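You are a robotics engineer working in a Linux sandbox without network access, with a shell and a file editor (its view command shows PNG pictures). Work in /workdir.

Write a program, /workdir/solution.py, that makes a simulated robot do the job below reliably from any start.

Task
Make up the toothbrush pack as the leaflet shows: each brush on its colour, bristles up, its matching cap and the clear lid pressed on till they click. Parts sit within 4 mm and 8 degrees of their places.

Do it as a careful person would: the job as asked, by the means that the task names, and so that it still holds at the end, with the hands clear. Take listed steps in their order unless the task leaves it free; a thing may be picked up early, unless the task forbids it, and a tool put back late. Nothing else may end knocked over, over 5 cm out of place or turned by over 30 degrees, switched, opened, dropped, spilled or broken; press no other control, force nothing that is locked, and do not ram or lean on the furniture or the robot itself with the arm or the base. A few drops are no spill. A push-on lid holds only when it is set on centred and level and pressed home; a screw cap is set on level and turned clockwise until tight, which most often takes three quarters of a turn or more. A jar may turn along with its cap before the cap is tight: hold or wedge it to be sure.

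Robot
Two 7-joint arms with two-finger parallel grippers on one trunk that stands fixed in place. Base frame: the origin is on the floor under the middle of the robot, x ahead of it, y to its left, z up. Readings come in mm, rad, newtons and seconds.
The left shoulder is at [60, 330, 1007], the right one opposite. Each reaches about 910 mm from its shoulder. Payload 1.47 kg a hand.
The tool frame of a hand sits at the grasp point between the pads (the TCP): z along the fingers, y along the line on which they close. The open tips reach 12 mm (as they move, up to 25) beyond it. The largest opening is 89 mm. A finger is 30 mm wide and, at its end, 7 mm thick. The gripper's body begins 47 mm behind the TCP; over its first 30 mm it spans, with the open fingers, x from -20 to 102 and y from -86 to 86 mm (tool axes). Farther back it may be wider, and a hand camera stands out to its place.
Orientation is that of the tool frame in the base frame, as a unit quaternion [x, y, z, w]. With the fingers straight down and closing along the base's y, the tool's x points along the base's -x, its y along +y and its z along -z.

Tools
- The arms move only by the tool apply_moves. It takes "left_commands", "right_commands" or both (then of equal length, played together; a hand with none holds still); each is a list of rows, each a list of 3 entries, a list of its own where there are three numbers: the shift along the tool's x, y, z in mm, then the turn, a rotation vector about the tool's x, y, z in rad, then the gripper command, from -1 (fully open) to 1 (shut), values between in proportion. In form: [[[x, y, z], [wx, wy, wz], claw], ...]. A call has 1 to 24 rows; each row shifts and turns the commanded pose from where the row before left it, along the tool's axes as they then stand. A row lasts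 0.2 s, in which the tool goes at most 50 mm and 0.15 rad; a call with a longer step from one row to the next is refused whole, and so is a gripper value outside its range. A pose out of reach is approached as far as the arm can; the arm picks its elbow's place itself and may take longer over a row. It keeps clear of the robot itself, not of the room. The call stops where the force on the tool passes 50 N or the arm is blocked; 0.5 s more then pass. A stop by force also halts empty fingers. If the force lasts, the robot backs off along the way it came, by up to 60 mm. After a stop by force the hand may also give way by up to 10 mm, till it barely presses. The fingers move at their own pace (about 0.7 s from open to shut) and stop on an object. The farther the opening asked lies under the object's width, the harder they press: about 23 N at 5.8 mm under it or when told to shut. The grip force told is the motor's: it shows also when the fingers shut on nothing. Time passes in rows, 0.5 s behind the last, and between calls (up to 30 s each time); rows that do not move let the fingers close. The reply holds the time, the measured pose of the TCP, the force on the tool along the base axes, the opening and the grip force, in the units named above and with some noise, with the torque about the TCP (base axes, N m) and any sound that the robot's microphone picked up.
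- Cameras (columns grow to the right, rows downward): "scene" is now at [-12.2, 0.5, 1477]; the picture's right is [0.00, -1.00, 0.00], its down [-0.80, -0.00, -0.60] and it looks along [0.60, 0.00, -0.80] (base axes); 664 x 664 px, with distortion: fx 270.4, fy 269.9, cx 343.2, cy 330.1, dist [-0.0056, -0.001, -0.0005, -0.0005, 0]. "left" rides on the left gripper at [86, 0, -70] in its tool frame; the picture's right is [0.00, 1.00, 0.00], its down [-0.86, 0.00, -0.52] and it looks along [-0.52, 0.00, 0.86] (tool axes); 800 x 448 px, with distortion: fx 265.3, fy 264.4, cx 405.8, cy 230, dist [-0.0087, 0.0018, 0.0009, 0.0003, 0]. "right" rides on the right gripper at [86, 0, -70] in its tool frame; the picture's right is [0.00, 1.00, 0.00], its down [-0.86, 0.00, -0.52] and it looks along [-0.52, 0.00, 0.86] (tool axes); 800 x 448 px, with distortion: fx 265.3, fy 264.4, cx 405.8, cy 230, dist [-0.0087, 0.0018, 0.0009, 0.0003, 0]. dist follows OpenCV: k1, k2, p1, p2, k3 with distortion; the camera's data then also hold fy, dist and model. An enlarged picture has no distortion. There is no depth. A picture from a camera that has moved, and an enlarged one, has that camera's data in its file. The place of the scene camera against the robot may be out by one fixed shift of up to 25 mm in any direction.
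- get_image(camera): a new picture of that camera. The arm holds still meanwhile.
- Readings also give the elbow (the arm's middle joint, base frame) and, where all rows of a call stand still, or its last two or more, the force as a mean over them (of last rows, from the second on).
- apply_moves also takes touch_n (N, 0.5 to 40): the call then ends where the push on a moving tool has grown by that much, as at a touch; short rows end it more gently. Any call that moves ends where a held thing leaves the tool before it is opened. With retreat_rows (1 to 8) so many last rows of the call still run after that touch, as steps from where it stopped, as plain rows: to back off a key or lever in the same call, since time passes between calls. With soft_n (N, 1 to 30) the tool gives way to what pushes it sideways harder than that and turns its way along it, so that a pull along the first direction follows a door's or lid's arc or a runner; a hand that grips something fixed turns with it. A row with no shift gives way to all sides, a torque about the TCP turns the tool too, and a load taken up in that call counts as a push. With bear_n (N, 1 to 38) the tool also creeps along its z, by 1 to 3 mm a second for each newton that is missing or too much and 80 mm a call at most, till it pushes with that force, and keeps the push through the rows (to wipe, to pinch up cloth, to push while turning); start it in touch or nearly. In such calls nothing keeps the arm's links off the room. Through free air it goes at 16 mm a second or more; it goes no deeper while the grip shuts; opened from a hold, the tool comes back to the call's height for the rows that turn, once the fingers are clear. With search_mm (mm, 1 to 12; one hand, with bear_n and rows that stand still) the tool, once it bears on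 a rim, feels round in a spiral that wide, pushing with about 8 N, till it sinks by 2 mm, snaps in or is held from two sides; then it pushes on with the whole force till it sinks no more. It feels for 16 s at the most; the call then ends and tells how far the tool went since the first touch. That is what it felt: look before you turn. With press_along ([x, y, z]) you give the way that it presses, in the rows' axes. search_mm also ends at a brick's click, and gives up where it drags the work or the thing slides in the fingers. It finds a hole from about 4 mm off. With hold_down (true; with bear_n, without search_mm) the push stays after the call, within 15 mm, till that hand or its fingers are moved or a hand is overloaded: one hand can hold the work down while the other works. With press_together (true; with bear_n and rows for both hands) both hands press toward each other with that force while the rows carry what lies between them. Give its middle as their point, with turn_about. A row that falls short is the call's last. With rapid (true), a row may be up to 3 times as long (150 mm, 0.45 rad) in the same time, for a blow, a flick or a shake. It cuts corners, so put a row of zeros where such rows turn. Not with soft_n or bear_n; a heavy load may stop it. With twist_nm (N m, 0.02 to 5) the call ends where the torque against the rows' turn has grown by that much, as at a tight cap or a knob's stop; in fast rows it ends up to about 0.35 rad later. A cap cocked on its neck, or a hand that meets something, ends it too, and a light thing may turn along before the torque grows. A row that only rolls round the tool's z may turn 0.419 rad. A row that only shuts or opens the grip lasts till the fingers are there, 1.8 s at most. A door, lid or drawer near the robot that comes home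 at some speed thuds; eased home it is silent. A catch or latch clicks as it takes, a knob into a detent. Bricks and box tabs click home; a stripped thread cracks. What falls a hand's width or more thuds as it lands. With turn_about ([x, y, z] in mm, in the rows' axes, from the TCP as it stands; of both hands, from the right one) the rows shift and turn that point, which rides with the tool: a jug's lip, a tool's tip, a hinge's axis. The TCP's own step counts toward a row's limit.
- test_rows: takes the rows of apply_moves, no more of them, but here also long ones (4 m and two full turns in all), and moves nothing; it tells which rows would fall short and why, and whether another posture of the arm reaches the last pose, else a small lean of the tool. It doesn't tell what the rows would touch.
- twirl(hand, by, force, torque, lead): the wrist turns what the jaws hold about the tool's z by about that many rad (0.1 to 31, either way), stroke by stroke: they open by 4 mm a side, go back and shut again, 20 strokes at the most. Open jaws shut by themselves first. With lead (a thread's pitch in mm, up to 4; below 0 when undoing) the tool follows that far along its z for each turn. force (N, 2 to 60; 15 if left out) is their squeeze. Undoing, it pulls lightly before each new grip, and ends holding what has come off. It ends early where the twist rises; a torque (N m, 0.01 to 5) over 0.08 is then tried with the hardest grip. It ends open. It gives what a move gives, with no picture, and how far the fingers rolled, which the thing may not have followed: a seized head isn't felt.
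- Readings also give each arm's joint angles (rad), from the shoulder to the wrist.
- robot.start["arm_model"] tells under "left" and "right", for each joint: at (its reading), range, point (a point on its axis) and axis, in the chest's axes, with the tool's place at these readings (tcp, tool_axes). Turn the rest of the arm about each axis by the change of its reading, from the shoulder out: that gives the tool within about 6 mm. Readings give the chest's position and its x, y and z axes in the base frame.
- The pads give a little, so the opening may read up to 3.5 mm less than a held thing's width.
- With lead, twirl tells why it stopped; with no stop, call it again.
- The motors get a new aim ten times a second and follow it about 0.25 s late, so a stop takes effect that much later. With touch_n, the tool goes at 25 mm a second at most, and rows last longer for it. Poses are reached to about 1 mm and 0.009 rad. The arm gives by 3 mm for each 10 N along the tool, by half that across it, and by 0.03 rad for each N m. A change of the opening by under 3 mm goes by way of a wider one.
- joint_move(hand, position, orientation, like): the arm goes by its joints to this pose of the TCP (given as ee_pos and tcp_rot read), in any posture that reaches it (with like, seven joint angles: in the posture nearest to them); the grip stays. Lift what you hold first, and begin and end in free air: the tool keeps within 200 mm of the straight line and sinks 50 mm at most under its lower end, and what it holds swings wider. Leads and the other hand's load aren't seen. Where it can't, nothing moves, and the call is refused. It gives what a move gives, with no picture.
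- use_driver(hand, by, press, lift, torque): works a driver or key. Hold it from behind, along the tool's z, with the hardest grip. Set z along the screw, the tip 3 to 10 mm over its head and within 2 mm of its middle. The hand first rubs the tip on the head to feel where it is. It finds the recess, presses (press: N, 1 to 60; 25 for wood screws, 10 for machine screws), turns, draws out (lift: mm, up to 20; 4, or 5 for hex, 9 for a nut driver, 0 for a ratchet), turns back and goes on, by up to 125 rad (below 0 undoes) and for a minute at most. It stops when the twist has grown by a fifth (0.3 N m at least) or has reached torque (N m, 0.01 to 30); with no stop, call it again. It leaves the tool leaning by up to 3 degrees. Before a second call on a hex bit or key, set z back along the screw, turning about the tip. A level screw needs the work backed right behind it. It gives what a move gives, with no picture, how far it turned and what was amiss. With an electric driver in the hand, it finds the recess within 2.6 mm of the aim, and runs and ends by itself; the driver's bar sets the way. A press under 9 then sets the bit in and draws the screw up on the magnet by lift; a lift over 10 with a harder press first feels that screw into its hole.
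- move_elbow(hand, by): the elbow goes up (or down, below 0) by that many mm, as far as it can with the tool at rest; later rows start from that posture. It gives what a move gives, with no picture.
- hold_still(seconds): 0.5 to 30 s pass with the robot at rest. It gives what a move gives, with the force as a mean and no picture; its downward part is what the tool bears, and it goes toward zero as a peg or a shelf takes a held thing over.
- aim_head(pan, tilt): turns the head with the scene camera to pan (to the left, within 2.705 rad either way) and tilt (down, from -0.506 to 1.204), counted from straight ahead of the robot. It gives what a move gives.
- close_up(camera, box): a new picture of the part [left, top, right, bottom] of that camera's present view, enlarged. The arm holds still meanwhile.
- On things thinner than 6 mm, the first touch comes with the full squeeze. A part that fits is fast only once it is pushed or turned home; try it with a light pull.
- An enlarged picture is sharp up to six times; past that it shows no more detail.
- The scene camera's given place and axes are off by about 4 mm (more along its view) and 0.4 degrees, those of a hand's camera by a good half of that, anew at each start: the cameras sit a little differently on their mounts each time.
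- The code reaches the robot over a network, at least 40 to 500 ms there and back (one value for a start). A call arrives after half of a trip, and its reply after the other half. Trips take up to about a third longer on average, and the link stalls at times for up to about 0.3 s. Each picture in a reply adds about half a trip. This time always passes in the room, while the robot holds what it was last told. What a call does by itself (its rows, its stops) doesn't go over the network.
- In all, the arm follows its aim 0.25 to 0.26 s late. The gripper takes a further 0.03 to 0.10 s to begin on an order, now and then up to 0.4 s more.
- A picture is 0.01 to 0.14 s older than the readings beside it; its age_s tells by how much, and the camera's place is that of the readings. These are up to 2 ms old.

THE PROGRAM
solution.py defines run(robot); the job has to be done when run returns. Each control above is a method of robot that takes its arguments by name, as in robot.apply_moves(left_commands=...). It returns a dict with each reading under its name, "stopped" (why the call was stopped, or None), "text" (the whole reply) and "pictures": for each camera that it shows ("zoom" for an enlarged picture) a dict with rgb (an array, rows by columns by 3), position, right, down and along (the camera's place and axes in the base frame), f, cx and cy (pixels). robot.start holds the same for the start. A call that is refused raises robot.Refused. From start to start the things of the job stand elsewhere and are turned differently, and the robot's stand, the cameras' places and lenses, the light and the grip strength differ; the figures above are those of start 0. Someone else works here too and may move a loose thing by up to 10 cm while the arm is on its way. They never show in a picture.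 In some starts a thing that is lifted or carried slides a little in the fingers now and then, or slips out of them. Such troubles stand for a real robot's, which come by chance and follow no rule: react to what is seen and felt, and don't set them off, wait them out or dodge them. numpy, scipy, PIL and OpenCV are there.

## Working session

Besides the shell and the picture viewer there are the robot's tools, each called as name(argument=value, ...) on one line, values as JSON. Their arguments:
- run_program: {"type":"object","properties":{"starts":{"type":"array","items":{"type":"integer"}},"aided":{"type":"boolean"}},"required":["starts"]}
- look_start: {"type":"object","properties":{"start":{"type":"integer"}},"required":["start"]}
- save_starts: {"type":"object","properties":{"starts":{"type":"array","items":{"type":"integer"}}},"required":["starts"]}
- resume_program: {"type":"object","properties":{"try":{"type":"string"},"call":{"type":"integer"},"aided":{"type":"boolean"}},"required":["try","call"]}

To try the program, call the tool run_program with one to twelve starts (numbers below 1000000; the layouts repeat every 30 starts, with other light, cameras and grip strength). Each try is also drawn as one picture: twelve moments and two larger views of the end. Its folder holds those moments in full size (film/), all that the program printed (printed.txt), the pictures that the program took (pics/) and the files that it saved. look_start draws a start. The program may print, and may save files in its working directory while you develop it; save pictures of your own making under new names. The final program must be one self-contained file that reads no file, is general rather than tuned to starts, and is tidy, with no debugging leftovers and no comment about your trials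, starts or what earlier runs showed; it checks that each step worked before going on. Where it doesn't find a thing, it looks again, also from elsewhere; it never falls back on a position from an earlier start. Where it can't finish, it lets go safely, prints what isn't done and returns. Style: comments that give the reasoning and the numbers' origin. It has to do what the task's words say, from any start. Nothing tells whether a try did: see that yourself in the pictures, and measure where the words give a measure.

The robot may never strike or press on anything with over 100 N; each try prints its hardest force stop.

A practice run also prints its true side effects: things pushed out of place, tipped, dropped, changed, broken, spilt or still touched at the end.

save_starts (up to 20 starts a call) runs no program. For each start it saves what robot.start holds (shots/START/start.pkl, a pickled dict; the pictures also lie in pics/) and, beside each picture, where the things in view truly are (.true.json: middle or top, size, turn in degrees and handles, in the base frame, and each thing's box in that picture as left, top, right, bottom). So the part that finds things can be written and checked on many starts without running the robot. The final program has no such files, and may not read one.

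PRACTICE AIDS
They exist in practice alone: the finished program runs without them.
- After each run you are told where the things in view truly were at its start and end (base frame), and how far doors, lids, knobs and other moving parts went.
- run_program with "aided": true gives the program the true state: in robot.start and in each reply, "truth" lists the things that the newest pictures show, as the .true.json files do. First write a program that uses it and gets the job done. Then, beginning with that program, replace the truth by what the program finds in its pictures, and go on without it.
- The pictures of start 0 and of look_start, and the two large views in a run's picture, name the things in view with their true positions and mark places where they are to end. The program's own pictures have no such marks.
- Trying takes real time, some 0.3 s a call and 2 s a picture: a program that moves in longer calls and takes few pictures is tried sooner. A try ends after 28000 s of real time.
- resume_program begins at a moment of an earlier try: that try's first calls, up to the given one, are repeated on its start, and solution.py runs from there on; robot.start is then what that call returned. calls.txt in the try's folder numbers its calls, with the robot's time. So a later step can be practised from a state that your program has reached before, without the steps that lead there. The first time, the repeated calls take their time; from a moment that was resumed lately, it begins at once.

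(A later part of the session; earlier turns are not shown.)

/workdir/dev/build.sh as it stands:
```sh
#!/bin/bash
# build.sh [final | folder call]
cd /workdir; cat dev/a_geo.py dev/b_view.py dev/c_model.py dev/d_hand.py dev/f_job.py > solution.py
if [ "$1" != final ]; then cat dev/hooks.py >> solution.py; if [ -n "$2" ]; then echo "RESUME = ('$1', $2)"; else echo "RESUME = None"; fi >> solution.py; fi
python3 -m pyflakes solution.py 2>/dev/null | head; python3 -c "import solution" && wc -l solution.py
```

```bash
cd /workdir && cat dev/b_view.py dev/c_model.py
```

```text
# ---------------------------------------------------------------- pictures

TABLE = 740.0   # a table's usual height: aims the first looks, until a touch has measured it

# Middle hue and its half range in degrees, and the least saturation. Wood has a hue near
# orange but stays under a saturation of 0.62; the trays are bluish but stay under 0.35.
COLOURS = {"orange": (21, 14, 0.68), "green": (132, 32, 0.40),
           "pink": (338, 26, 0.27), "blue": (222, 16, 0.50)}


class View:
    """A picture with its camera. `mount` corrects how the camera sits on the hand; `blocks` are
    the corners of convex bodies, the gripper's parts, that hide what lies behind them."""

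    def __init__(self, picture, mount=None, blocks=()):
        self.rgb = np.ascontiguousarray(picture["rgb"])
        axes = np.array([picture["right"], picture["down"], picture["along"]], float).T
        self.told = Pose(picture["position"], Rotation.from_matrix(axes).as_matrix())
        self.camera = self.told if mount is None else self.told.nudged(mount)
        self.f = np.array([picture["f"], picture.get("fy") or picture["f"]], float)
        self.centre = np.array([picture["cx"], picture["cy"]], float)
        self.size = np.array(self.rgb.shape[1::-1])
        self.smooth = cv2.GaussianBlur(self.rgb.astype(np.float32), (0, 0), 0.7)
        self.hue, self.sat, self.val = cv2.split(cv2.cvtColor(self.smooth, cv2.COLOR_RGB2HSV))
        self.white = np.log(self.smooth.min(-1) + 8)      # clear plastic raises this over any colour
        self.blocks = blocks
        self.masks = {}

    def project(self, points, camera=None):
        """Pixels of base-frame points. Lens distortion is left out: enlarged pictures have
        none, and in whole ones, used for coarse finding alone, it is under 3 px."""
        local = (camera or self.camera).inv()(points)
        return local[..., :2] / np.maximum(local[..., 2:], 1.0) * self.f + self.centre

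    def shows(self, pixels, margin=1):
        return ((pixels >= margin) & (pixels <= self.size - 1 - margin)).all(-1)

    def mask(self, name):
        """1 where the picture has that colour, else 0; for "white", how white it is."""
        if name not in self.masks:
            hue, sat, val = self.hue, self.sat, self.val
            if name in COLOURS:
                middle, spread, least = COLOURS[name]
                mask = (abs((hue - middle + 180) % 360 - 180) < spread) & (sat > least) & (sat * val > 14)
            elif name == "vivid":
                mask = sum(self.mask(colour) for colour in COLOURS) > 0
            elif name == "pale":        # the base's cream, a brush's white ribs and bristles
                mask = (sat < 0.45) & (val > 0.38 * np.percentile(val[::4, ::4], 98)) & (self.mask("vivid") == 0)
            elif name == "clear":       # the lid's handle: whiter than round it, and under 36 mm wide
                width = int(36 * self.f[0] / (self.camera.p[2] - TABLE - 50)) | 1
                around = cv2.morphologyEx(self.white, cv2.MORPH_OPEN, cv2.getStructuringElement(cv2.MORPH_RECT, (width, width)))
                mask = (self.white > around + 0.04) & (sat < 0.35)
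            elif name == "grey":        # whatever is seen through the lid
                mask = sat < 0.36
            elif name == "white":
                mask = self.white
            else:                       # "finger"
                mask = np.zeros(val.shape, np.uint8)
                for block in self.blocks:
                    cv2.fillConvexPoly(mask, cv2.convexHull(self.project(block).clip(-9999, 9999).astype(np.int32)), 1)
            self.masks[name] = mask.astype(np.float32)
        return self.masks[name]

    @staticmethod
    def sample(image, pixels):
        return map_coordinates(image, [pixels[..., 1], pixels[..., 0]], order=1, mode="nearest")

    def at(self, image, points):
        """An image's values at base-frame points, and which of these are in sight."""
        pixels = self.project(points)
        return self.sample(image, pixels), self.shows(pixels) & (self.sample(self.mask("finger"), pixels) < 0.5)

# ---------------------------------------------------------------- the parts
# All sizes were measured on enlarged hand-camera pictures. Each shape tells, in its own frame:
#   anchor, stencil  for finding it: a point on a colour, and groups of points that have (1) or
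#                    have not (0) a colour, or have more of it than a second group of points;
#   edges(eye)       for measuring it: groups of (points, outward directions, tangents, the colour
#                    inside, the colour outside or None for any other);
#   marks            white patterns on it, as (middle, pattern).

CELL = 0.2                                        # the size of a pattern's cells


def pattern(middles, half, margin):
    """White boxes of that half size at these middles, as (their common middle, picture)."""
    middle = middles.mean(0)
    xs, ys = (CELL * np.arange(-n, n + 1) for n in ((np.ptp(middles, axis=0)[:2] / 2 + half + margin) / CELL).astype(int))
    cells = grid(xs, ys, [0])[:, None, :2] + (middle - middles)[:, :2]
    white = (abs(cells) < half).all(-1).any(-1).reshape(len(xs), len(ys))
    return middle, cv2.GaussianBlur(white.astype(np.float32), (0, 0), 1.5)


def rectangle(middle, half, corner, spacing, inside, outside):
    """The edge groups of a level rectangle, without its rounded corners."""
    groups = []
    for outward in (X, Y, -X, -Y):
        along = np.cross(Z, outward)
        out, length = half[:2] @ abs(outward[:2]), half[:2] @ abs(along[:2]) - corner
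        points = middle + out * outward + np.outer(np.linspace(-length, length, max(6, int(2 * length / spacing))), along)
        groups.append((points, np.tile(outward, (len(points), 1)), np.tile(along, (len(points), 1)), inside, outside))
    return groups


def box_stencil(colour, half, gap):
    """That colour inside a rectangle and not `gap` mm outside any of its sides."""
    xs, ys = (np.linspace(3 - h, h - 3, n) for h, n in zip(half, (7, 3)))
    outside = [grid(xs, [side * (half[1] + gap)], [0]) for side in (-1, 1)]
    outside += [grid([side * (half[0] + gap)], ys, [0]) for side in (-1, 1)]
    return [(colour, grid(xs, ys, [0]), 1)] + [(colour, points, 0) for points in outside]


class Base:
    """The pack's base. Origin: the middle of its printed floor; x runs toward the brush heads."""
    HALF = np.array([107.0, 73.0, 0.0])
    FLOOR = 4.0                                   # the printed floor over the table
    RIM = 5.5                                     # the rim's top over the floor
    SEAT = 9.3                                    # the clips carry a brush this high over the floor
    BARE_X = (-33.0, 38.0)                        # a finger fits between and before the rows of clips
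    LANES = {"blue": -46.5, "pink": -15.5, "green": 15.5, "orange": 46.5}     # y, as on the leaflet
    PATCH_X, PATCH_HALF = 67.3, np.array([30.75, 12.5])
    name, height, marks = "base", FLOOR, []

    def __init__(self):
        self.extent = corners(self.HALF + [12, 12, 0])
        self.anchor = "green", np.array([self.PATCH_X - 20, self.LANES["green"], 0])
        # Bristles may hide a patch's far half.
        self.stencil = [(colour, grid((42, 49, 56), y + np.array([-8, 0, 8]), [0]), 1) for colour, y in self.LANES.items()]
        self.stencil += [("vivid", grid((42, 66, 92), [y], [0]), 0) for y in (-66, 66)]
        self.stencil += [("vivid", grid([31], (-56, -37, -25, -6, 6, 25, 37, 56), [0]), 0),
                         ("vivid", grid([92], (-56, -37, -25, -6, 6, 25, 37, 56), [0]), 1)]

    def edges(self, eye):
        groups = rectangle([0, 0, self.RIM - 0.5], self.HALF, 14, 4.0, "lighter", None)
        # Where the rim's outer wall shows, its top edge is not the outline.
        groups = [group for group in groups if group[1][0] @ (eye - group[0][0]) < 0]
        for colour, y in self.LANES.items():
            groups += rectangle([self.PATCH_X, y, 0], self.PATCH_HALF, 6, 3.0, colour, "pale")
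        return groups


class Brush:
    """Origin: halfway along it, in the middle of the handle; x toward the head, z the bristles' way."""
    HALF = np.array([92.5, 6.0, 4.0])
    # x, half width and half height of its cross sections, up to the head
    SECTIONS = np.array([[-92.5, 3.0, 2.2], [-88.5, 5.2, 3.6], [-80, 5.65, 3.9], [0, 6.0, 4.0], [14, 5.9, 4.0],
                         [38, 3.1, 2.4], [46, 2.8, 2.0], [58, 2.8, 2.0], [68, 5.0, 2.0]])
    # Seven white ribs on the bristles' side of the handle, and the tips of the white tufts.
    RIBS = pattern(grid(1.75 + 3.85 * np.arange(-3, 4), [0], [4.4]), np.array([0.8, 3.6]), np.array([5.0, 1.2]))
    TUFTS = pattern(grid(78.2 + 3 * np.array([-3.5, -2.5, -1.5, 1.5, 2.5, 3.5]), (-3.1, 0, 3.1), [11.5]), np.array([1.2, 1.2]), 1.5)
    height, marks = 19.0, [RIBS, TUFTS]

    def __init__(self, colour):
        self.colour, self.name = colour, f"{colour} brush"
        self.extent = corners((108, 25, 10))
        self.anchor = colour, -45 * X
        self.stencil = [(colour, grid(np.linspace(-86, -16, 11), (-2, 2), [0]), 1),
                        (colour, grid(np.linspace(18, 60, 8), [0], [0]), 1),
                        (colour, grid(np.linspace(-85, 15, 8), (-12, 12), [0]), 0),
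                        (colour, grid((-100, -106), (-3, 0, 3), [0]), 0),
                        (colour, grid(np.linspace(38, 58, 5), (-6, 6), [0]), 0)]

    def rings(self, xs):
        angle = np.linspace(0, 2 * np.pi, 48, endpoint=False)
        # The sections are rounded rectangles: superellipses of the third power.
        c, s = (np.sign(v) * abs(v) ** (2 / 3) for v in (np.cos(angle), np.sin(angle)))
        w, h = (np.interp(xs, self.SECTIONS[:, 0], column)[:, None] for column in self.SECTIONS.T[1:])
        return np.stack([xs[:, None] + 0 * c, w * c, h * s], -1)

    def edges(self, eye):
        xs = np.arange(-91.0, 65, 2.0)            # farther on the bristles hide the outline
        rays = self.rings(xs) - eye
        across = unit(np.cross(X, -eye))
        bearing = (rays @ across) / (rays @ unit(-eye * (Y + Z)))
        groups = []
        for side in (-1, 1):
            line = self.rings(xs)[np.arange(len(xs)), (side * bearing).argmax(1)]
            groups.append((line, np.tile(side * across, (len(xs), 1)), np.gradient(line, axis=0), self.colour, None))
        tail = self.rings(-self.HALF[:1])[0]
        rays = tail - eye
        last = tail[(rays[:, 0] / (rays @ unit(-eye * (Y + Z)))).argmin()]
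        tail = last - (last @ across) * across + np.outer(np.linspace(-1, 1, 5), across)
        groups.append((tail, np.tile(-X, (5, 1)), np.tile(across, (5, 1)), self.colour, None))
        return groups


class Cap:
    """A box with edges rounded by 2 mm, about its middle. x runs from its open mouth to its
    closed end, as it sits on a brush; z is its 20 mm side."""
    HALF = np.array([18.0, 8.0, 10.0])
    height, marks = 14.0, []

    def __init__(self, colour):
        self.colour, self.name = colour, f"{colour} cap"
        self.extent = corners(self.HALF + 16)
        self.anchor = colour, np.zeros(3)
        self.stencil = box_stencil(colour, self.HALF, 9)          # a slanted view shows its sides too
        ball = unit(grid(*[np.linspace(0, 1, 4)] * 3)[1:])
        self.cloud = np.vstack([(self.HALF - 2 + 2 * ball) * sign for sign in corners((1, 1, 1))])

    def edges(self, eye):
        ahead = unit(-eye)
        u = unit(np.cross(ahead, np.eye(3)[abs(ahead).argmin()]))
        rays = self.cloud - eye
        flat = np.c_[rays @ u, rays @ np.cross(ahead, u)] / (rays @ ahead)[:, None]
        outline = self.cloud[cv2.convexHull(1000 * flat.astype(np.float32), returnPoints=False)[:, 0]]
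        groups = []
        for a, b in zip(outline, np.roll(outline, -1, 0)):
            count = int(np.linalg.norm(b - a))
            if count >= 6:                        # the straight sides alone
                points = a + np.outer((np.arange(count) + 0.5) / count, b - a)
                outward = unit(np.cross(b - a, a - eye))
                outward *= np.sign(outward @ a)
                groups.append((points, np.tile(outward, (count, 1)), np.tile(b - a, (count, 1)), self.colour, None))
        return groups


class Handle:
    """The bar on the lid, the one part of it that shows well. Origin: the middle of its top."""
    HALF = np.array([35.0, 11.0, 0.0])
    TOP = 50.0                                    # over the lid's lower edge
    HEIGHT, LID_HALF = 16.0, np.array([103.5, 69.5])      # the handle over the lid's roof, and that roof
    name, height, marks = "lid", TOP + 4, []

    def __init__(self):
        self.extent = corners(self.HALF + [22, 22, 0])
        self.anchor = "clear", np.zeros(3)
        sides = [(points - 2.5 * outward, points + 2.5 * outward)
                 for points, outward, *_ in rectangle(np.zeros(3), self.HALF, 4, 5, None, None)]
        roof = np.vstack([grid(np.linspace(-60, 60, 9), (-36, -24, 24, 36), [0]), grid((-60, -48, 48, 60), (-10, 0, 10), [0])])
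        # A patch of light under the lid can wipe out an edge, so opposite edges count together.
        self.stencil = [("clear", grid(np.linspace(-28, 28, 7), (-5, 5), [0]), 1), ("grey", roof, 1),
                        ("white", *np.concatenate(sides[1::2], 1)), ("white", *np.concatenate(sides[::2], 1))]

    def edges(self, eye):
        # Its top looks lighter up to the middle of the rounded edges.
        return rectangle(-1.5 * Z, self.HALF - 0.7, 4, 1.2, "whiter", None)


# ---------------------------------------------------------------- finding and measuring

LIKE = 0.5      # a white pattern that is there matches by 0.65 or more, a bare place by under 0.3
FAR = 870.0     # the hands work up to this x; the leaflet, with its pictures of the parts, stands beyond


def spot(shape, views, table):
    """Looks for the shape, lying level, all over the table. Gives up to three (rough pose, score), the best first."""
    xs, ys = np.arange(360, FAR + 110, 2.0), np.arange(-660, 660, 2.0)
    cells = grid(xs, ys, [table + shape.height])
    layers = {}
    for name in {group[0] for group in shape.stencil}:
        values, seen = np.transpose([view.at(view.mask(name), cells) for view in views], (1, 0, 2))
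        # What no picture shows counts half.
        layers[name] = (((values * seen).sum(0) + 0.005) / (seen.sum(0) + 0.01)).reshape(len(xs), len(ys))
    anchors = cells[(layers[shape.anchor[0]].ravel() > 0.7) & (cells[:, 0] < FAR)]

    def read(name, at):
        i, j = (np.clip(np.rint((at[..., k] - axis[0]) / 2).astype(int), 0, len(axis) - 1) for k, axis in enumerate((xs, ys)))
        return layers[name][i, j]

    finds = []
    for yaw in np.radians(np.arange(0, 360, 3)):
        R, places, scores = turn(yaw * Z), anchors, np.ones(len(anchors))
        for name, points, wanted in shape.stencil:
            values = read(name, places[:, None] + (points - shape.anchor[1]) @ R.T)
            if np.isscalar(wanted):
                scores = scores * (1 - abs(values - wanted)).mean(1)
            else:                                 # more by 7 % counts in full
                scores = scores * np.clip((values - read(name, places[:, None] + wanted @ R.T)) / 0.07, 0, 1).mean(1)
            places, scores = places[scores > 0.35], scores[scores > 0.35]     # true finds score over 0.5
        finds.append(np.c_[places - R @ shape.anchor[1], np.full(len(scores), yaw), scores])
    finds, poses = np.vstack(finds), []
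    while len(finds) and len(poses) < 3:
        best = finds[finds[:, 4].argmax()]
        off = np.c_[finds[:, :3] - best[:3], wrap(finds[:, 3] - best[3])]
        near = np.linalg.norm(off[:, :3], axis=1) < 25
        mean = best[:4] + off[near & (abs(off[:, 3]) < 0.8) & (finds[:, 4] > 0.9 * best[4])].mean(0)
        poses.append((Pose.flat(mean[:3], mean[3]), best[4]))
        finds = finds[~near]
    return poses


def find_mark(view, pose, mark, reach):
    """Looks for a white pattern up to `reach` mm from where the pose has it. Gives its pixel
    and how like the pattern the picture is there (1 at most; 0 if it is out of sight)."""
    middle, picture = mark
    pad = int(reach / CELL) + 3
    xs, ys = (CELL * np.arange(-(n // 2 + pad), n // 2 + pad + 1) for n in picture.shape)
    white, seen = view.at(view.smooth.min(-1), pose(middle + grid(xs, ys, [0])))
    if seen.reshape(len(xs), -1)[pad:-pad, pad:-pad].mean() < 0.55:
        return None, 0.0
    white[~seen] = white[seen].mean()
    likeness = cv2.matchTemplate(white.reshape(len(xs), -1), picture, cv2.TM_CCOEFF_NORMED)
    i, j = np.unravel_index(likeness.argmax(), likeness.shape)
    return view.project(pose(middle + CELL * np.array([i - pad, j - pad, 0]))), likeness[i, j]


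def find_edges(view, pose, shape, reach):
    """Looks up to `reach` mm to both sides of the shape's outline for its edges in the picture.
    Gives the shape's points, the pixels found, the edges' normals and how many points were in sight."""
    found, in_sight = [], 0
    for points, outward, tangents, inside, outside in shape.edges(pose.inv()(view.camera.p)):
        pixels = view.project(pose(points))
        along = unit(view.project(pose(points + 0.2 * unit(tangents))) - pixels)
        normals = np.c_[-along[:, 1], along[:, 0]]
        step = ((view.project(pose(points + 0.2 * outward)) - pixels) * normals).sum(1)
        normals *= np.sign(step)[:, None]
        px_per_mm = np.median(abs(step)) / 0.2
        side = int(np.clip(px_per_mm, 2, 8))      # each side of an edge is judged over about 1 mm
        half = int(np.ceil(reach * px_per_mm)) + side + 3
        offsets = np.arange(-half, half + 1.0)
        lines = pixels[:, None] + offsets[None, :, None] * normals[:, None]
        fingers = view.sample(view.mask("finger"), lines)
        seen = view.shows(pixels, side + 3) & (fingers[:, half - side:half + side + 1].mean(1) < 0.4)
        in_sight += seen.sum()

        def beside(profile, way):
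            return np.roll(uniform_filter1d(profile, side, axis=1, mode="nearest"), -way * (side // 2 + 1), 1)

        colours = np.stack([view.sample(view.smooth[..., c], lines) for c in range(3)], -1)
        if inside in ("lighter", "whiter"):       # a faint edge: a step down by a tenth
            colours = uniform_filter1d(colours, 5, axis=0, mode="nearest")
            light = np.log(colours.sum(-1) + 1 if inside == "lighter" else colours.min(-1) + 8)
            score = np.tanh((beside(light, -1) - beside(light, 1)) / 0.08) * (1 - beside(fingers, 1))
        else:
            own = view.sample(view.mask(inside), lines)
            other = view.sample(view.mask(outside), lines) if outside else (1 - own) * (1 - fingers)
            score = beside(own, -1) * beside(other, 1)
        score *= view.shows(lines, side + 2)
        score[:, :side + 2] = score[:, -side - 2:] = 0
        best = (score * (1 - 0.3 * abs(offsets) / half)).argmax(1)
        rows = np.arange(len(points))
        good = seen & (score[rows, best] > 0.55)
        # The masks' border shifts with shading; the steepest change of colour next to it doesn't.
        slope = np.linalg.norm(np.gradient(colours, axis=1), axis=-1)
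        peak = (slope * (abs(offsets - offsets[best][:, None]) <= 3)).argmax(1)
        weight = np.maximum(slope - 0.5 * slope[rows, peak][:, None], 0) * (abs(offsets - offsets[peak][:, None]) <= 3)
        at = (weight * offsets).sum(1) / np.maximum(weight.sum(1), 1e-9)
        found.append(np.c_[points, pixels + at[:, None] * normals, normals][good])
    for mark in shape.marks:                      # a mark counts as eight edge points each way
        pixel, likeness = find_mark(view, pose, mark, reach + 0.5)
        if likeness > LIKE:
            found += [np.tile(np.r_[mark[0], pixel, normal], (8, 1)) for normal in np.eye(2)]
            in_sight += 16
    found = np.vstack(found)
    return found[:, :3], found[:, 3:5], found[:, 5:], in_sight


def edge_misses(view, pose, edges, camera=None):
    """How far, in mm across the line of sight, the shape's points lie from the edges found."""
    points, pixels, normals, _ = edges
    camera = camera or view.camera
    placed = pose(points)
    depth = (placed - camera.p) @ camera.R[:, 2]
    return ((view.project(placed, camera) - pixels) * normals).sum(1) * depth / view.f[0]


def robust_solve(misses, values, spreads, tolerance, rounds=3):
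    """Gauss-Newton on misses(values), with a prior of these spreads about zero. Misses of
    more than the tolerance count less and less (Cauchy weights)."""
    spreads = np.asarray(spreads, float)
    for _ in range(rounds):
        now = misses(values)
        slopes = np.stack([(misses(values + 1e-4 * e) - now) / 1e-4 for e in np.eye(len(values))], 1)
        weights = 1 / (tolerance ** 2 + now ** 2) / 4     # neighbouring points err alike
        values = values - np.linalg.solve(slopes.T @ (slopes * weights[:, None]) + np.diag(spreads ** -2),
                                          slopes.T @ (weights * now) + values / spreads ** 2)
    return values


def fit(shape, guess, views, spreads, reach=4.0):
    """Fits the shape's pose to the views. `spreads` tell how unsure the guess is along and about
    level axes that head its way. Gives the pose and the share of the outline in sight that lies on edges."""
    level, six = Pose.flat(guess.p, guess.yaw), np.zeros(6)

    def posed(values):
        return level.nudged(values) @ level.inv() @ guess

    def misses(values):
        return np.concatenate([edge_misses(view, posed(values), e) for view, e in zip(views, edges)])

    while True:
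        edges = [find_edges(view, posed(six), shape, reach) for view in views]
        if min(len(e[0]) for e in edges) < 12:
            return guess, 0.0
        six = robust_solve(misses, six, spreads, max(0.15, reach / 4))
        if reach < 0.7:
            return posed(six), (abs(misses(six)) < 0.5).sum() / sum(e[3] for e in edges)
        reach *= 0.6


def calibrate(base, guess, views):
    """Finds how a hand's camera really sits, from views of the resting base out of several
    directions. Gives the mount's correction, the base's pose and each view's middle miss in mm."""
    # The mount is told to about 2 mm and 0.22 degrees; the base lies level, at the height that was
    # felt; each reading of the camera's place has a noise of its own of about 0.1 mm.
    spreads = [2, 2, 3] + [0.004] * 3 + [10, 10, 0.1, 0.001, 0.001, 0.1] + [0.12] * 3 * len(views)
    values = np.zeros(len(spreads))

    def cameras(values):
        return [view.told.nudged(values[:6]).shifted(noise) for view, noise in zip(views, values[12:].reshape(-1, 3))]

    def each(values):
        pose = guess.nudged(values[6:12])
        return [edge_misses(view, pose, e, camera) for view, e, camera in zip(views, edges, cameras(values))]

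    # Each view is first fitted by itself, so that its edges are the right ones.
    edges = [find_edges(view, fit(base, guess, [view], [6, 6, 6, 0.01, 0.01, 0.05], 8)[0], base, 0.8) for view in views]
    for tolerance in (2, 0.5, 0.15):
        values = robust_solve(lambda v: np.concatenate(each(v)), values, spreads, tolerance)
    values[12:] = 0
    errors = [np.median(abs(m)) if len(m) > 40 else np.inf for m in each(values)]
    return values[:6], guess.nudged(values[6:12]), errors
```

```bash
cd /workdir && cat dev/hooks.py; cat dev/sm.sh dev/ed.py dev/tr.py dev/v.py; ls runs | tail -30
```

```text
# ======== development hooks
import pickle, time, sys
np.set_printoptions(precision=1, suppress=True, linewidth=200)
_LOG = open('log.txt', 'w'); _print = print
def print(*a):
    _print(*a, file=_LOG, flush=True)
    if not str(a[0]).startswith((' ', '==')): _print(*a)
def _true(name):
    key = {'base': 'pack base', 'lid': 'pack lid'}.get(name) or name.replace(' cap', ' brush cap') if not name.endswith('brush') else name.replace('brush', 'toothbrush')
    return [(t['centre'], t['yaw'], t['tilt']) for t in _S.get('last') or [] if key in t['name']][:1] or ''
_S = dict(n=0, calls=0, job=None, truth={})
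def six(p): return p.six() * [1, 1, 1, 57.3, 57.3, 57.3]
def _caller(k=2):
    f = sys._getframe(k); names = []
    while f and len(names) < 1:
        if f.f_code.co_name not in ('view_from', 'stereo', 'w', '<listcomp>', 'travel', 'move', 'touch', 'send', 'track_base'): names.append(f.f_code.co_name)
        f = f.f_back
    return names[0]
_look = Hand.look
def look(self, points=None):
    v = _look(self, points); _S['n'] += 1; v.n = _S['n']
    name = f"{_S['n']:03d}_{self.side[0]}_{_caller()}"
    pickle.dump(dict(jpg=cv2.imencode('.jpg', v.rgb[..., ::-1], [1, 97, cv2.IMWRITE_JPEG_SAMPLING_FACTOR, cv2.IMWRITE_JPEG_SAMPLING_FACTOR_444])[1], told=(v.told.p, v.told.R), cam=(v.camera.p, v.camera.R), f=v.f, c=v.centre, blocks=v.blocks, tool=(self.pose.p, self.pose.R), truth=_S.get('last'), fits=[]), open(name + '.pkl', 'wb'))
    v.file = name + '.pkl'
    return v
Hand.look = look
_fit = fit
def fit(shape, guess, views, spreads, reach=4.0):
    p, s = _fit(shape, guess, views, spreads, reach); c = _caller()
    if c != 'calibrate':
        d = pickle.load(open(views[-1].file, 'rb')); d['fits'].append((shape.name, guess.p, guess.R, p.p, p.R, list(spreads), reach)); pickle.dump(d, open(views[-1].file, 'wb'))
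        if s > 0.15 or c != 'inspect':
            mk = [round(float(find_mark(views[-1], p, m, 2)[1]), 2) for m in shape.marks]
            print(f'  fit {c} {shape.name} v{views[-1].n} s={s:.2f} d={six(guess.inv() @ p)} at {p.p} {np.degrees(p.yaw):.1f}{" ROLLED" * int(p.R[2, 2] < 0.7)}', mk or '', _true(shape.name))
    return p, s
_cal = calibrate
def calibrate(*a):
    m, b, e = _cal(*a); print('  cal', m * [1, 1, 1, 57.3, 57.3, 57.3], b.p, round(np.degrees(b.yaw), 2), np.array(e)); return m, b, e
_spot = spot
def spot(shape, views, table):
    r = _spot(shape, views, table)
    if _caller() != 'cap_grip' and (_caller() != 'first_look' or shape is BASE): print('  spot', shape.name, [f'v{v.n}' for v in views], [(p.p[:2].round().tolist(), round(np.degrees(p.yaw)), round(float(s), 2)) for p, s in r[:2]])
    return r
_touch = Hand.touch
def touch(self, goal, force=2.0, step=2.5):
    s = _touch(self, goal, force, step); print(f'  touch {_caller()} c{_S["calls"]} short={s:.1f} err={six(goal.inv() @ self.pose)} gap={self.gap} F={_S["F"][self.side]}'); return s
Hand.touch = touch
_open = Hand.open_to
def open_to(self, o):
    _open(self, o)
    if o == 0: print(f'  shut {_caller()} gap={self.gap}')
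Hand.open_to = open_to
_move = Hand.move
def move(self, *goals, step=45.0):
    _move(self, *goals, step=step); e = six(goals[-1].inv() @ self.pose)
    if step <= 5 or np.linalg.norm(e[:3]) > 4.5: print(f'  move {_caller()} c{_S["calls"]} err={e}', _S['q'][self.side] if np.linalg.norm(e[:3]) > 7 else '')
Hand.move = move
def _wrap(name):
    f = getattr(Job, name)
    def w(self, *a):
        print(f'== {name} {[x for x in a if isinstance(x, str)]} c{_S["calls"]} t={_S.get("clock")}')
        return f(self, *a)
    setattr(Job, name, w)
for _n in ('first_look', 'slide_base', 'feel_floor', 'calibrate_camera', 'lay_brush', 'straighten', 'fit_cap', 'fit_lid', 'press_lid', 'set_down', 'move_cap', 'stand_cap_up'): _wrap(_n)
_cg = Job.cap_grip
def cap_grip(self, hand, cap, pose):
    g = _cg(self, hand, cap, pose); print('  grip', pose.inv()(g[0](TIP * Z)), g[1:]); return g
Job.cap_grip = cap_grip
_pick = Job.pick
def pick(self, hand, shape, *a):
    held = _pick(self, hand, shape, *a)
    if shape is HANDLE and INJECT and not _S.get('injected'):
        r = np.random.default_rng(int(abs(hand.pose.p[0]) * 10)); e = np.r_[r.uniform(-1.5, 1.5, 2), 0, 0, 0, r.uniform(-0.008, 0.008)]
        print('  inject', e * [1, 1, 1, 57, 57, 57]); _S['injected'] = True
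        return held.nudged(e)
    return held
Job.pick = pick
INJECT = False
import os
DROPS = {}
DROP = DROPS.get(int(os.getcwd().split('start')[1])) if 'start' in os.getcwd() else None
_pick2 = Job.pick
def pick(self, hand, shape, *a):
    _S['held'] = shape.name
    return _pick2(self, hand, shape, *a)
Job.pick = pick
_travel = Hand.travel
def travel(self, goal, height, step=45.0):
    if DROP and self.source and _S.get('held') == DROP[0] and not _S.get('dropped') and np.linalg.norm((goal.p - self.aim.p)[:2]) > 30:
        _S['dropped'] = True
        raised = lambda t: t.shifted(Z * max(0.0, height - t(TIP * Z)[2]))
        ps = self.path(self.aim, raised(self.aim), step); qs = self.path(ps[-1], raised(goal), step)
        k = max(1, int(len(qs) * DROP[1])); self.send(ps + qs[:k - 1]); src, self.source = self.source, None
        self.opening = self.gap + 8; self.send(qs[k - 1:k + 2] + [qs[min(k + 1, len(qs) - 1)]]); self.open_to(0); self.source = src; print('  DROP at', self.tips)
    return _travel(self, goal, height, step)
Hand.travel = travel
_adv = Job.advance
def advance(self):
    st = {k: v for k, v in self.__dict__.items() if k not in ('left', 'right', 'hands')}
    enc = lambda v: ('P', v.p, v.R) if isinstance(v, Pose) else {k: enc(x) for k, x in v.items()} if type(v) is dict else v
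    pickle.dump(dict(job=enc(st), hands=[dict(mount=h.mount, parked=h.parked, opening=h.opening, skew=h.skew) for h in self.hands]), open(f'state{_S["calls"]:04d}.st', 'wb'))
    return _adv(self)
Job.advance = advance
class _Robot:
    def __init__(s, r): s.r, s.start, s.Refused = r, r.start, r.Refused
    def __getattr__(s, name):
        def call(**k):
            _S['calls'] += 1
            rep = getattr(s.r, name)(**k)
            if 'clock' in rep: _S['clock'] = rep['clock']; _S['q'] = {h: rep[h + '_joint angles'] for h in ('left', 'right')}; _S['F'] = {h: rep[h + '_ft_force'] for h in ('left', 'right')}
            if rep.get('truth'): _S['last'] = rep['truth']
            ex = [l for l in rep['text'].split('\n') if l.startswith('heard') or 'reach' in l or 'short' in l]
            why = rep.get('stopped')
            if why and 'as much as was asked' in why: why = ''; ex = [l for l in ex if 'as much as' not in l]
            if ex or why: print(f'  ! c{_S["calls"]} {name} {why} {ex}'[:330])
            return rep
        return call
_run = run
def run(robot):
    if RESUME:
        import glob
        folder, call = RESUME
        st = pickle.load(open(f'/workdir/runs/{folder}/state{call:04d}.st', 'rb'))
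        s0 = pickle.load(open(f'/workdir/shots/{int(folder.split("start")[1]) % 30}/start.pkl', 'rb'))
        robot.start.update(robot.hold_still(seconds=0.5))
        for k in ('pictures', 'arm_model'): robot.start[k] = s0[k]
        dec = lambda v: Pose(v[1], v[2]) if isinstance(v, tuple) and v[:1] == ('P',) else {k: dec(x) for k, x in v.items()} if type(v) is dict else v
        init = Job.__init__; _S['calls'] = call + 1
        def again(self, r):
            init(self, r); self.__dict__.update(dec(st['job']))
            for h, d in zip(self.hands, st['hands']):
                h.__dict__.update(d)
                if not h.parked: h.park(self.clear)
            for h in self.hands: self.survey(h, *LOOKOUTS[0]); h.park(self.clear)
        Job.__init__ = again
    t0 = time.time()
    try: _run(_Robot(robot))
    finally: print('calls', _S['calls'], 'pictures', _S['n'], 'clock', _S.get('clock'), 'real', round(time.time() - t0))
#!/bin/bash
# sm.sh run-prefix : troubles and the lid's story of each try
for r in /workdir/runs/$1*; do echo "## ${r##*/} $(grep -c '^== ' $r/log.txt) steps; $(tail -1 $r/log.txt)"; awk '/^== /{s=$2 $3 " " $4} /^Trouble|^Not done|Traceback|Error/{print "   " s ": " $0} /^== (straighten|set_down)/{print "   " $0} / grip /&&!/\[ ?6\./&&!/check/{print "   " s $0}' $r/log.txt | cut -c1-160
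echo "   lid: $(grep -E 'touch (press_lid|fit_lid)|heard|inject' $r/log.txt | awk '/inject|fit_lid/{f=1} f' | sed -E 's/ +touch (f|p)[a-z]+_lid c[0-9]+ short=([-0-9.]+).*/\1\2/; s/.*snap.*/SNAP/; s/ +/ /g' | tr '\n' ' ')"; done
H, J, M, V, K = 'dev/d_hand.py', 'dev/f_job.py', 'dev/c_model.py', 'dev/b_view.py', 'dev/hooks.py'
def sub(f, a, b):
    s = open(f).read(); assert s.count(a) == 1, (f, s.count(a), a); open(f, 'w').write(s.replace(a, b))
def between(f, a, b, new):
    s = open(f).read(); i = s.index(a); j = s.index(b, i); open(f, 'w').write(s[:i] + new + s[j:])
import sys, re
# tr.py run pattern [before after count] : the log's sections round the troubles
t = open(f'runs/{sys.argv[1]}/log.txt').read(); pat = sys.argv[2]
b, a, n = (list(map(int, sys.argv[3:6])) + [0, 0, 1][len(sys.argv[3:6]):])
parts = re.split(r'(?m)^(?=== )', t); shown = set()
for i, p in enumerate(parts):
    if re.search(pat, p) and n > 0:
        n -= 1
        for k in range(max(0, i - b), min(len(parts), i + a + 1)):
            if k not in shown:
                shown.add(k); print('\n'.join(re.sub(r'\.0\b| +(?=[ \]])', '', l)[:230] for l in parts[k].split('\n') if 'fit inspect' not in l and l))
import sys, glob, pickle, cv2, numpy as np
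from PIL import Image
# v.py out cols pattern...   : contact sheet of saved views
out, cols = sys.argv[1], int(sys.argv[2]); ims = []
for p in sys.argv[3:]:
    for f in sorted(glob.glob(p)):
        im = cv2.imdecode(pickle.load(open(f, 'rb'))['jpg'], 1)[..., ::-1].copy()
        cv2.putText(im, f[-40:], (3, 14), 0, 0.5, (255, 255, 0), 1); ims.append(im)
h = max(i.shape[0] for i in ims); w = max(i.shape[1] for i in ims)
W = Image.new('RGB', (w * cols, h * ((len(ims) + cols - 1) // cols)))
for n, i in enumerate(ims): W.paste(Image.fromarray(i), (n % cols * w, n // cols * h))
if W.width > 1600: W = W.resize((1600, W.height * 1600 // W.width), Image.LANCZOS)
W.save(out)
033_start39
033_start40
033_start41
033_start42
033_start43
033_start44
033_start45
034_start42
035_start46
035_start47
035_start48
035_start49
035_start50
035_start51
035_start52
035_start53
035_start54
035_start55
035_start56
035_start57
036_start58
036_start59
036_start60
036_start61
036_start62
036_start63
036_start64
036_start65
036_start66
036_start67
```

```bash
cd /workdir && dev/build.sh 036_start61 177 && ls runs/036_start61/*.st runs/036_start62/*.st runs/036_start67/*.st
```

```text
1425 solution.py
runs/036_start61/state0002.st
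runs/036_start61/state0006.st
runs/036_start61/state0019.st
runs/036_start61/state0037.st
runs/036_start61/state0050.st
runs/036_start61/state0067.st
runs/036_start61/state0084.st
runs/036_start61/state0101.st
runs/036_start61/state0120.st
runs/036_start61/state0150.st
runs/036_start61/state0177.st
runs/036_start61/state0205.st
runs/036_start61/state0230.st
runs/036_start61/state0254.st
runs/036_start61/state0279.st
runs/036_start61/state0303.st
runs/036_start62/state0002.st
runs/036_start62/state0006.st
runs/036_start62/state0020.st
runs/036_start62/state0041.st
runs/036_start62/state0054.st
runs/036_start62/state0071.st
runs/036_start62/state0088.st
runs/036_start62/state0105.st
runs/036_start62/state0125.st
runs/036_start62/state0155.st
runs/036_start62/state0188.st
runs/036_start62/state0215.st
runs/036_start62/state0243.st
runs/036_start62/state0267.st
runs/036_start62/state0291.st
runs/036_start62/state0315.st
runs/036_start62/state0339.st
runs/036_start67/state0002.st
runs/036_start67/state0006.st
runs/036_start67/state0020.st
runs/036_start67/state0040.st
runs/036_start67/state0053.st
runs/036_start67/state0071.st
runs/036_start67/state0088.st
runs/036_start67/state0106.st
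runs/036_start67/state0124.st
runs/036_start67/state0149.st
runs/036_start67/state0183.st
runs/036_start67/state0215.st
runs/036_start67/state0243.st
runs/036_start67/state0266.st
runs/036_start67/state0282.st
runs/036_start67/state0298.st
runs/036_start67/state0313.st
runs/036_start67/state0331.st
runs/036_start67/state0358.st
runs/036_start67/state0392.st
```

resume_program(try="036_start61", call=177, aided=true)

```text
start 61: the program ran to its end; ended at 812 s after 193 calls; force stops 0; side effects: none; picture: runs/037_start61/film.png
truly, at the start (base frame, mm): toothbrush pack base middle [604.0, -10.0, 750.0], turned 177.0 degrees; blue toothbrush middle [712.0, 347.0, 763.0], turned 180.0 degrees; pink toothbrush middle [612.0, 348.0, 763.0], turned 180.0 degrees; green toothbrush middle [762.0, 347.0, 763.0], turned 180.0 degrees; orange toothbrush middle [662.0, 348.0, 763.0], turned 180.0 degrees; blue brush cap middle [658.0, -167.0, 754.0], turned 180.0 degrees; pink brush cap middle [758.0, -167.0, 754.0], turned 180.0 degrees; green brush cap middle [608.0, -167.0, 754.0], turned 180.0 degrees; orange brush cap middle [708.0, -167.0, 754.0], turned 180.0 degrees; pack lid middle [683.0, -284.0, 769.0], turned 0.0 degrees; cap tray middle [683.0, -247.0, 747.0], turned -90.0 degrees
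truly, at the end (base frame, mm): toothbrush pack base middle [648.0, 45.0, 750.0], turned -91.0 degrees; blue toothbrush middle [602.0, 44.0, 762.0], turned 179.0 degrees; pink toothbrush middle [632.0, 46.0, 762.0], turned 179.0 degrees; green toothbrush middle [663.0, 46.0, 762.0], turned 179.0 degrees; orange toothbrush middle [694.0, 45.0, 762.0], turned 179.0 degrees; blue brush cap middle [601.0, -34.0, 756.0], turned 179.0 degrees; pink brush cap middle [631.0, -32.0, 756.0], turned -1.0 degrees; green brush cap middle [662.0, -32.0, 756.0], turned 179.0 degrees; orange brush cap middle [693.0, -33.0, 756.0], turned 179.0 degrees; pack lid middle [648.0, 45.0, 771.0], turned 89.0 degrees; toothbrush tray middle [687.0, 346.0, 747.0], turned -90.0 degrees; cap tray middle [683.0, -247.0, 747.0], turned -90.0 degrees
The pack is made up.
calls 370 pictures 26 clock 812.2 real 342
```

```bash
cd /workdir && cut -c1-200 runs/037_start61/log.txt | grep -v 'fit inspect' | head -120
```

```text
  fit measure_base base v3 s=0.83 d=[ 0.4  0.4  0.1 -0.  -0.  -0.1] at [640.4  48.  743.9] -90.6  [([641.0, 48.0, 750.0], -91.0, 0)]
== fit_cap ['pink'] c191 t=401.9
  spot pink cap ['v2'] [([653.0, -79.0], 26, 0.98), ([628.0, -8.0], -54, 0.88)]
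  fit <genexpr> pink cap v4 s=0.44 d=[-2.7 -1.4 12.5  0.  -0.   1.4] at [654.5 -76.5 766.3] -153.0  [([652.0, -79.0, 748.0], 165.0, 90)]
  fit <genexpr> pink cap v4 s=0.97 d=[-0.6 -4.9  0.4  0.   1.1 -0. ] at [653.  -78.3 748.9] -153.3 ROLLED  [([652.0, -79.0, 748.0], 165.0, 90)]
  fit <genexpr> pink cap v5 s=0.60 d=[ 0.2 -2.1 -2.4 -0.  -0.  -0.3] at [651.8 -76.5 746.5] -153.6  [([652.0, -79.0, 748.0], 165.0, 90)]
  fit <genexpr> pink cap v5 s=0.99 d=[ 0.2 -0.6  0.1 -0.  -0.   0. ] at [652.7 -78.3 748.2] -153.3 ROLLED  [([652.0, -79.0, 748.0], 165.0, 90)]
  grip [0.  0.5 0. ] (np.float64(20.5), False)
== move_cap [] c197 t=414.9
  touch pick c199 short=2.3 err=[-0.   0.  -2.3  0.1 -0.1  0.2] gap=26.6 F=[-0.1, 0.1, 0.4]
  shut pick gap=19.6
== set_down [] c200 t=424.5
  touch set_down c202 short=6.3 err=[ 0.1 -0.  -6.3 -0.1 -0.   0.2] gap=19.6 F=[-1.3, -0.1, 0.3]
  fit measure_base base v6 s=0.67 d=[-0.9 -0.1 -0.2  0.   0.   0.3] at [640.3  48.9 743.6] -90.3  [([641.0, 48.0, 750.0], -90.0, 0)]
== fit_cap ['pink'] c207 t=439.7
  fit <genexpr> pink cap v7 s=0.29 d=[-3.5 -0.3  7.7  0.  -0.   4.7] at [642.7 -79.8 757.5] -175.9  [([639.0, -80.0, 748.0], 179.0, 90)]
  fit <genexpr> pink cap v7 s=1.00 d=[ 0.1 -1.1  0.6 -0.  -0.3 -0. ] at [639.  -79.4 748.8] 179.2 ROLLED  [([639.0, -80.0, 748.0], 179.0, 90)]
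  fit <genexpr> pink cap v8 s=0.53 d=[ 0.3  1.7 -0.9 -0.  -0.  -1.4] at [638.7 -81.1 747.9] 177.8  [([639.0, -80.0, 748.0], 179.0, 90)]
  fit <genexpr> pink cap v8 s=1.00 d=[ 0.1 -0.3  0.  -0.  -0.1  0. ] at [638.9 -79.4 748.5] 179.1 ROLLED  [([639.0, -80.0, 748.0], 179.0, 90)]
== stand_cap_up [] c211 t=448.9
  touch pick c214 short=0.5 err=[-0.5 -0.8 -0.3  0.2  0.3 -0. ] gap=42.6 F=[0.3, 0.1, -0.3]
  shut pick gap=36.0
== set_down [] c215 t=461.5
  touch set_down c217 short=8.9 err=[ 7.  -1.4 -5.5 -0.   0.1 -0.1] gap=36.0 F=[-0.8, 0.1, 0.5]
  fit measure_base base v9 s=0.66 d=[ 0.1  0.1 -0.2  0.   0.  -0. ] at [640.4  48.8 743.6] -90.3  [([641.0, 48.0, 750.0], -90.0, 0)]
== fit_cap ['pink'] c222 t=475.2
  fit <genexpr> pink cap v10 s=0.89 d=[-1.3  4.7  4.8  0.  -0.  -0.1] at [640.1 -84.1 753.3] 179.0  [([639.0, -85.0, 750.0], -91.0, 90)]
  fit <genexpr> pink cap v10 s=0.45 d=[ 0.2  2.8 -3.   0.  -0.1 -0. ] at [638.7 -82.4 751.3] 179.0 ROLLED  [([639.0, -85.0, 750.0], -91.0, 90)]
  fit <genexpr> pink cap v11 s=0.93 d=[ 1.2  0.  -3.   0.  -0.   0.1] at [638.9 -84.1 750.3] 179.1  [([639.0, -85.0, 750.0], -91.0, 90)]
  fit <genexpr> pink cap v11 s=0.49 d=[ 0.8 -2.3  1.6  0.   0.   0. ] at [639.3 -82.5 751. ] 179.0 ROLLED  [([639.0, -85.0, 750.0], -91.0, 90)]
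  grip [6.  0.  0.5] (np.float64(16.5), True)
  touch pick c232 short=0.4 err=[ 0.8  0.3 -0.3 -0.3  0.1  0. ] gap=22.6 F=[0.2, -1.3, -0.3]
  shut pick gap=16.7
  fit check_grip pink cap v12 s=0.74 d=[ 0.  -0.4 -0.8 -0.  -0.  -0. ] at [623.6 -72.7 767. ] -90.0  [([624.0, -73.0, 768.0], 0.0, 90)]
  fit fit_cap base v13 s=0.51 d=[ 0.8  1.4  0.1  0.  -0.  -0. ] at [641.8  48.  743.7] -90.3  [([642.0, 48.0, 750.0], -90.0, 0)]
  fit fit_cap pink brush v13 s=0.54 d=[ 0.   0.2 -0.  -0.  -0.   0.2] at [626.6  49.  757. ] -90.2 [0.0, 0.84] [([627.0, 49.0, 761.0], 180.0, 90)]
  touch fit_cap c238 short=6.3 err=[ 0.6 -0.4 -6.3  0.1 -0.3 -0.2] gap=16.7 F=[0.1, -0.1, 0.9]
  move fit_cap c239 err=[ 0.   1.3 -0.3  0.1  0.2  0.5] 
  move fit_cap c240 err=[ 0.4 -0.3  0.3 -0.4  0.2 -0.2] 
  touch fit_cap c241 short=0.1 err=[-0.1  0.2 -0.2  0.1 -0.3 -0.2] gap=16.6 F=[-1.3, -0.1, -0.5]
  ! c242 apply_moves None ['heard: snap']
  touch fit_cap c242 short=2.8 err=[-2.9  0.5  0.5  0.1 -0.3  0.3] gap=16.6 F=[0.4, -2.4, -0.8]
  fit measure_base base v14 s=0.77 d=[-0.4  1.   0.1 -0.   0.  -0.3] at [642.9  48.4 743.9] -90.6  [([643.0, 49.0, 750.0], -91.0, 0)]
== fit_cap ['green'] c252 t=543.9
  spot green cap ['v2'] [([607.0, -167.0], 89, 0.98), ([658.0, -6.0], -53, 0.86)]
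  fit <genexpr> green cap v15 s=0.82 d=[-0.6  1.1  2.9  0.  -0.   1.5] at [ 608.  -165.9  756.7] -90.0  [([608.0, -167.0, 754.0], 180.0, 90)]
  fit <genexpr> green cap v15 s=0.52 d=[ 3.6 -6.6  0.3  0.   1.   0. ] at [ 606.6 -170.1  747.2] -90.5 ROLLED  [([608.0, -167.0, 754.0], 180.0, 90)]
  fit <genexpr> green cap v16 s=0.88 d=[ 1.1  0.1 -3.2  0.1 -0.  -0.3] at [ 608.1 -167.   753.5] -90.3  [([608.0, -167.0, 754.0], 180.0, 90)]
  fit <genexpr> green cap v16 s=0.60 d=[ 1.3 -4.  -1.7 -0.   0.2 -0. ] at [ 609.7 -167.2  752.7] -89.8 ROLLED  [([608.0, -167.0, 754.0], 180.0, 90)]
  grip [6.  0.  0.5] (np.float64(16.5), True)
  touch pick c264 short=0.3 err=[-0.3 -0.1 -0.3 -0.2  0.1  0.2] gap=22.2 F=[-0.2, 0.2, -0.6]
  shut pick gap=17.1
  fit check_grip green cap v17 s=0.65 d=[-0.   0.4  0.2 -0.   0.  -0. ] at [656.6 -73.  767.8] -90.5  [([656.0, -73.0, 768.0], 179.0, 90)]
  fit fit_cap base v18 s=0.38 d=[ 0.2  0.7  0.1 -0.   0.   0. ] at [643.6  48.1 743.9] -90.6  [([644.0, 48.0, 750.0], -91.0, 0)]
  fit fit_cap green brush v18 s=0.52 d=[ 0.1  0.4 -0.   0.   0.  -0. ] at [659.5  48.9 757.2] -90.7 [0.0, 0.83] [([660.0, 49.0, 761.0], 179.0, 90)]
  touch fit_cap c270 short=5.2 err=[ 1.2 -0.3 -5.1  0.  -0.  -0.2] gap=17.1 F=[-0.6, -0.4, -0.4]
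  move fit_cap c271 err=[-0.4 -0.5  0.3 -0.1  0.1  0.3] 
  move fit_cap c272 err=[-0.2  0.4 -0.2 -0.   0.1 -0.2] 
  touch fit_cap c273 short=1.2 err=[-1.1 -0.6 -0.9 -0.1 -0.  -0. ] gap=16.4 F=[0.9, 0.4, -1.1]
  ! c274 apply_moves None ['heard: snap']
  touch fit_cap c274 short=2.5 err=[-2.5  0.7  0.4  0.2 -0.4  0.2] gap=16.4 F=[-0.5, -4.1, -1.2]
  fit measure_base base v19 s=0.71 d=[-0.2  1.  -0.2 -0.   0.  -0.2] at [644.5  48.3 743.6] -90.8  [([645.0, 49.0, 750.0], -91.0, 0)]
== fit_cap ['orange'] c284 t=614.0
  spot orange cap ['v2'] [([707.0, -166.0], 89, 0.98), ([688.0, -8.0], 135, 0.68)]
  fit <genexpr> orange cap v20 s=0.82 d=[-0.2 -0.4  3.6 -0.  -0.   1.3] at [ 707.  -166.   757.4] -89.8  [([708.0, -167.0, 754.0], 180.0, 90)]
  fit <genexpr> orange cap v20 s=0.56 d=[ 10.3 -23.1   0.4   0.   -0.1  -0. ] at [ 706.8 -176.5  730.7] -91.1 ROLLED  [([708.0, -167.0, 754.0], 180.0, 90)]
  fit <genexpr> orange cap v21 s=0.92 d=[ 1.   0.1 -2.8  0.1 -0.  -0.3] at [ 707.2 -167.   754.6] -90.1  [([708.0, -167.0, 754.0], 180.0, 90)]
  fit <genexpr> orange cap v21 s=0.55 d=[ 1.2 -3.7 -1.7 -0.  -0.  -0. ] at [ 708.8 -167.1  753.7] -89.8 ROLLED  [([708.0, -167.0, 754.0], 180.0, 90)]
  grip [6.  0.  0.5] (np.float64(16.5), True)
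  touch pick c296 short=-1.3 err=[-0.   0.   1.3  0.1  0.   0.1] gap=22.5 F=[0.6, 0.3, -0.2]
  shut pick gap=16.3
  fit check_grip orange cap v22 s=0.93 d=[ 0.  -0.1 -0.6  0.  -0.  -0. ] at [687.9 -73.3 767.4] -90.7  [([688.0, -74.0, 768.0], 179.0, 90)]
  fit fit_cap base v23 s=0.46 d=[ 0.   0.7  0.2 -0.  -0.   0.1] at [645.3  48.2 743.9] -90.7  [([646.0, 48.0, 750.0], -91.0, 0)]
  fit fit_cap orange brush v23 s=0.52 d=[-0.1  0.4 -0.   0.   0.   0.1] at [692.2  48.8 757.2] -90.6 [0.0, 0.82] [([693.0, 49.0, 761.0], 179.0, 90)]
  touch fit_cap c302 short=6.4 err=[ 1.2  0.3 -6.3 -0.1 -0.2  0.1] gap=16.3 F=[-0.8, 0.1, -0.1]
  move fit_cap c303 err=[-0.5 -0.2 -0.4 -0.1  0.4 -0. ] 
  move fit_cap c304 err=[-0.8  0.1 -0.8  0.3 -0.3  0.2] 
  touch fit_cap c305 short=-0.4 err=[ 0.4  1.1  0.1 -0.   0.3 -0.5] gap=16.3 F=[0.3, 0.2, 0.1]
  ! c306 apply_moves  ['heard: snap']
  touch fit_cap c306 short=3.1 err=[-3.1  0.6  0.1 -0.1 -0.2  0.2] gap=16.3 F=[0.5, 0.5, -0.1]
  fit measure_base base v24 s=0.68 d=[-0.2  1.2 -0.2 -0.   0.  -0.2] at [646.4  48.4 743.6] -90.9  [([646.0, 48.0, 750.0], -91.0, 0)]
== fit_lid [] c316 t=685.6
  spot lid ['v2'] [([683.0, -282.0], 0, 0.99), ([765.0, -246.0], 84, 0.61)]
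  spot lid ['v25'] [([683.0, -283.0], 0, 0.85)]
  fit measure_lid lid v25 s=1.00 d=[ 0.1 -0.4 -2.4  0.   0.   0.1] at [ 683.1 -283.4  791.4] 0.1  [([683.0, -284.0, 769.0], 0.0, 0)]
  touch pick c322 short=1.0 err=[ 1.1 -0.5 -0.9 -0.4  0.2  0.1] gap=40.3 F=[-0.4, 0.1, -0.3]
  shut pick gap=22.1
  fit measure_base base v26 s=0.68 d=[ 0.1 -0.3 -0.1 -0.  -0.  -0. ] at [646.2  48.2 743.7] -90.9  [([646.0, 48.0, 750.0], -91.0, 0)]
  move fit_lid c330 err=[-0.1 -0.4  0.4 -0.3  0.1  0.2] 
  touch fit_lid c331 short=2.2 err=[-0.3 -0.  -2.2  0.4 -0.2  0.2] gap=22.1 F=[0.8, 0.5, 1.0]
  touch fit_lid c332 short=15.9 err=[  1.4  -0.3 -15.8   0.5  -0.3   0.2] gap=22.1 F=[0.0, -0.6, 0.2]
  move fit_lid c333 err=[-0.4 -0.4 -0.5 -0.4  0.4 -0. ] 
  touch fit_lid c334 short=4.6 err=[ 0.7  0.2 -4.5  0.2 -0.1 -0.4] gap=22.1 F=[0.0, 0.0, -0.4]
  touch fit_lid c335 short=18.4 err=[  2.3  -0.1 -18.2   0.2   0.1  -0.4] gap=22.1 F=[0.2, -0.4, 0.3]
== press_lid [] c338 t=737.4
  touch press_lid c344 short=-0.7 err=[ 0.2 -1.   0.7  0.3 -0.  -0.2] gap=0.0 F=[0.8, 0.6, -0.3]
  touch press_lid c345 short=2.0 err=[ 0.1  0.6 -2.   0.2  0.2 -0.2] gap=0.0 F=[0.5, -0.2, 1.0]
  touch press_lid c348 short=0.7 err=[-0.1 -0.7 -1.  -0.  -0.2  0.1] gap=0.0 F=[-0.6, -0.6, 0.3]
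  move press_lid c349 err=[-0.6 -0.6 -0.5  0.   0.3  0.1] 
  touch press_lid c351 short=-0.1 err=[-0.3  1.   0.1  0.1 -0.1  0.1] gap=0.0 F=[-0.5, 0.1, -0.5]
  touch press_lid c352 short=1.7 err=[-0.2 -0.6 -1.7  0.1 -0.1  0.1] gap=0.0 F=[-0.2, 1.3, -0.5]
  touch press_lid c355 short=1.6 err=[-0.4  1.6  0.4  0.1 -0.1  0.1] gap=0.0 F=[0.3, -0.2, 0.9]
  move press_lid c356 err=[-0.5 -0.7  0.6  0.1 -0.1 -0.4] 
  touch press_lid c358 short=0.6 err=[ 0.2  0.2 -0.6 -0.  -0.2  0.1] gap=0.0 F=[-0.6, -0.4, -0.3]
  touch press_lid c359 short=1.8 err=[ 0.2  0.  -1.8 -0.2  0.3  0.1] gap=0.0 F=[-0.7, -0.1, 0.5]
  touch press_lid c362 short=0.3 err=[ 0.3 -0.5 -0.2 -0.1  0.1 -0.2] gap=0.0 F=[-0.4, 1.5, 0.1]
  move press_lid c363 err=[-0.4 -0.6 -0.2 -0.1  0.1 -0.2] 
  touch press_lid c365 short=0.6 err=[-0.2  0.1 -0.6  0.2 -0.   0.1] gap=0.0 F=[-0.5, -0.4, -0.1]
  touch press_lid c366 short=0.5 err=[-0.1  0.3 -0.5  0.2 -0.   0.1] gap=0.0 F=[0.6, 1.2, -0.3]
  ! c367 apply_moves  ['heard: snap']
  touch press_lid c367 short=15.8 err=[ -0.8   1.1 -15.7  -0.6  -0.1   0.1] gap=0.0 F=[0.0, 0.2, 0.9]
The pack is made up.
calls 370 pictures 26 clock 812.2 real 342
```

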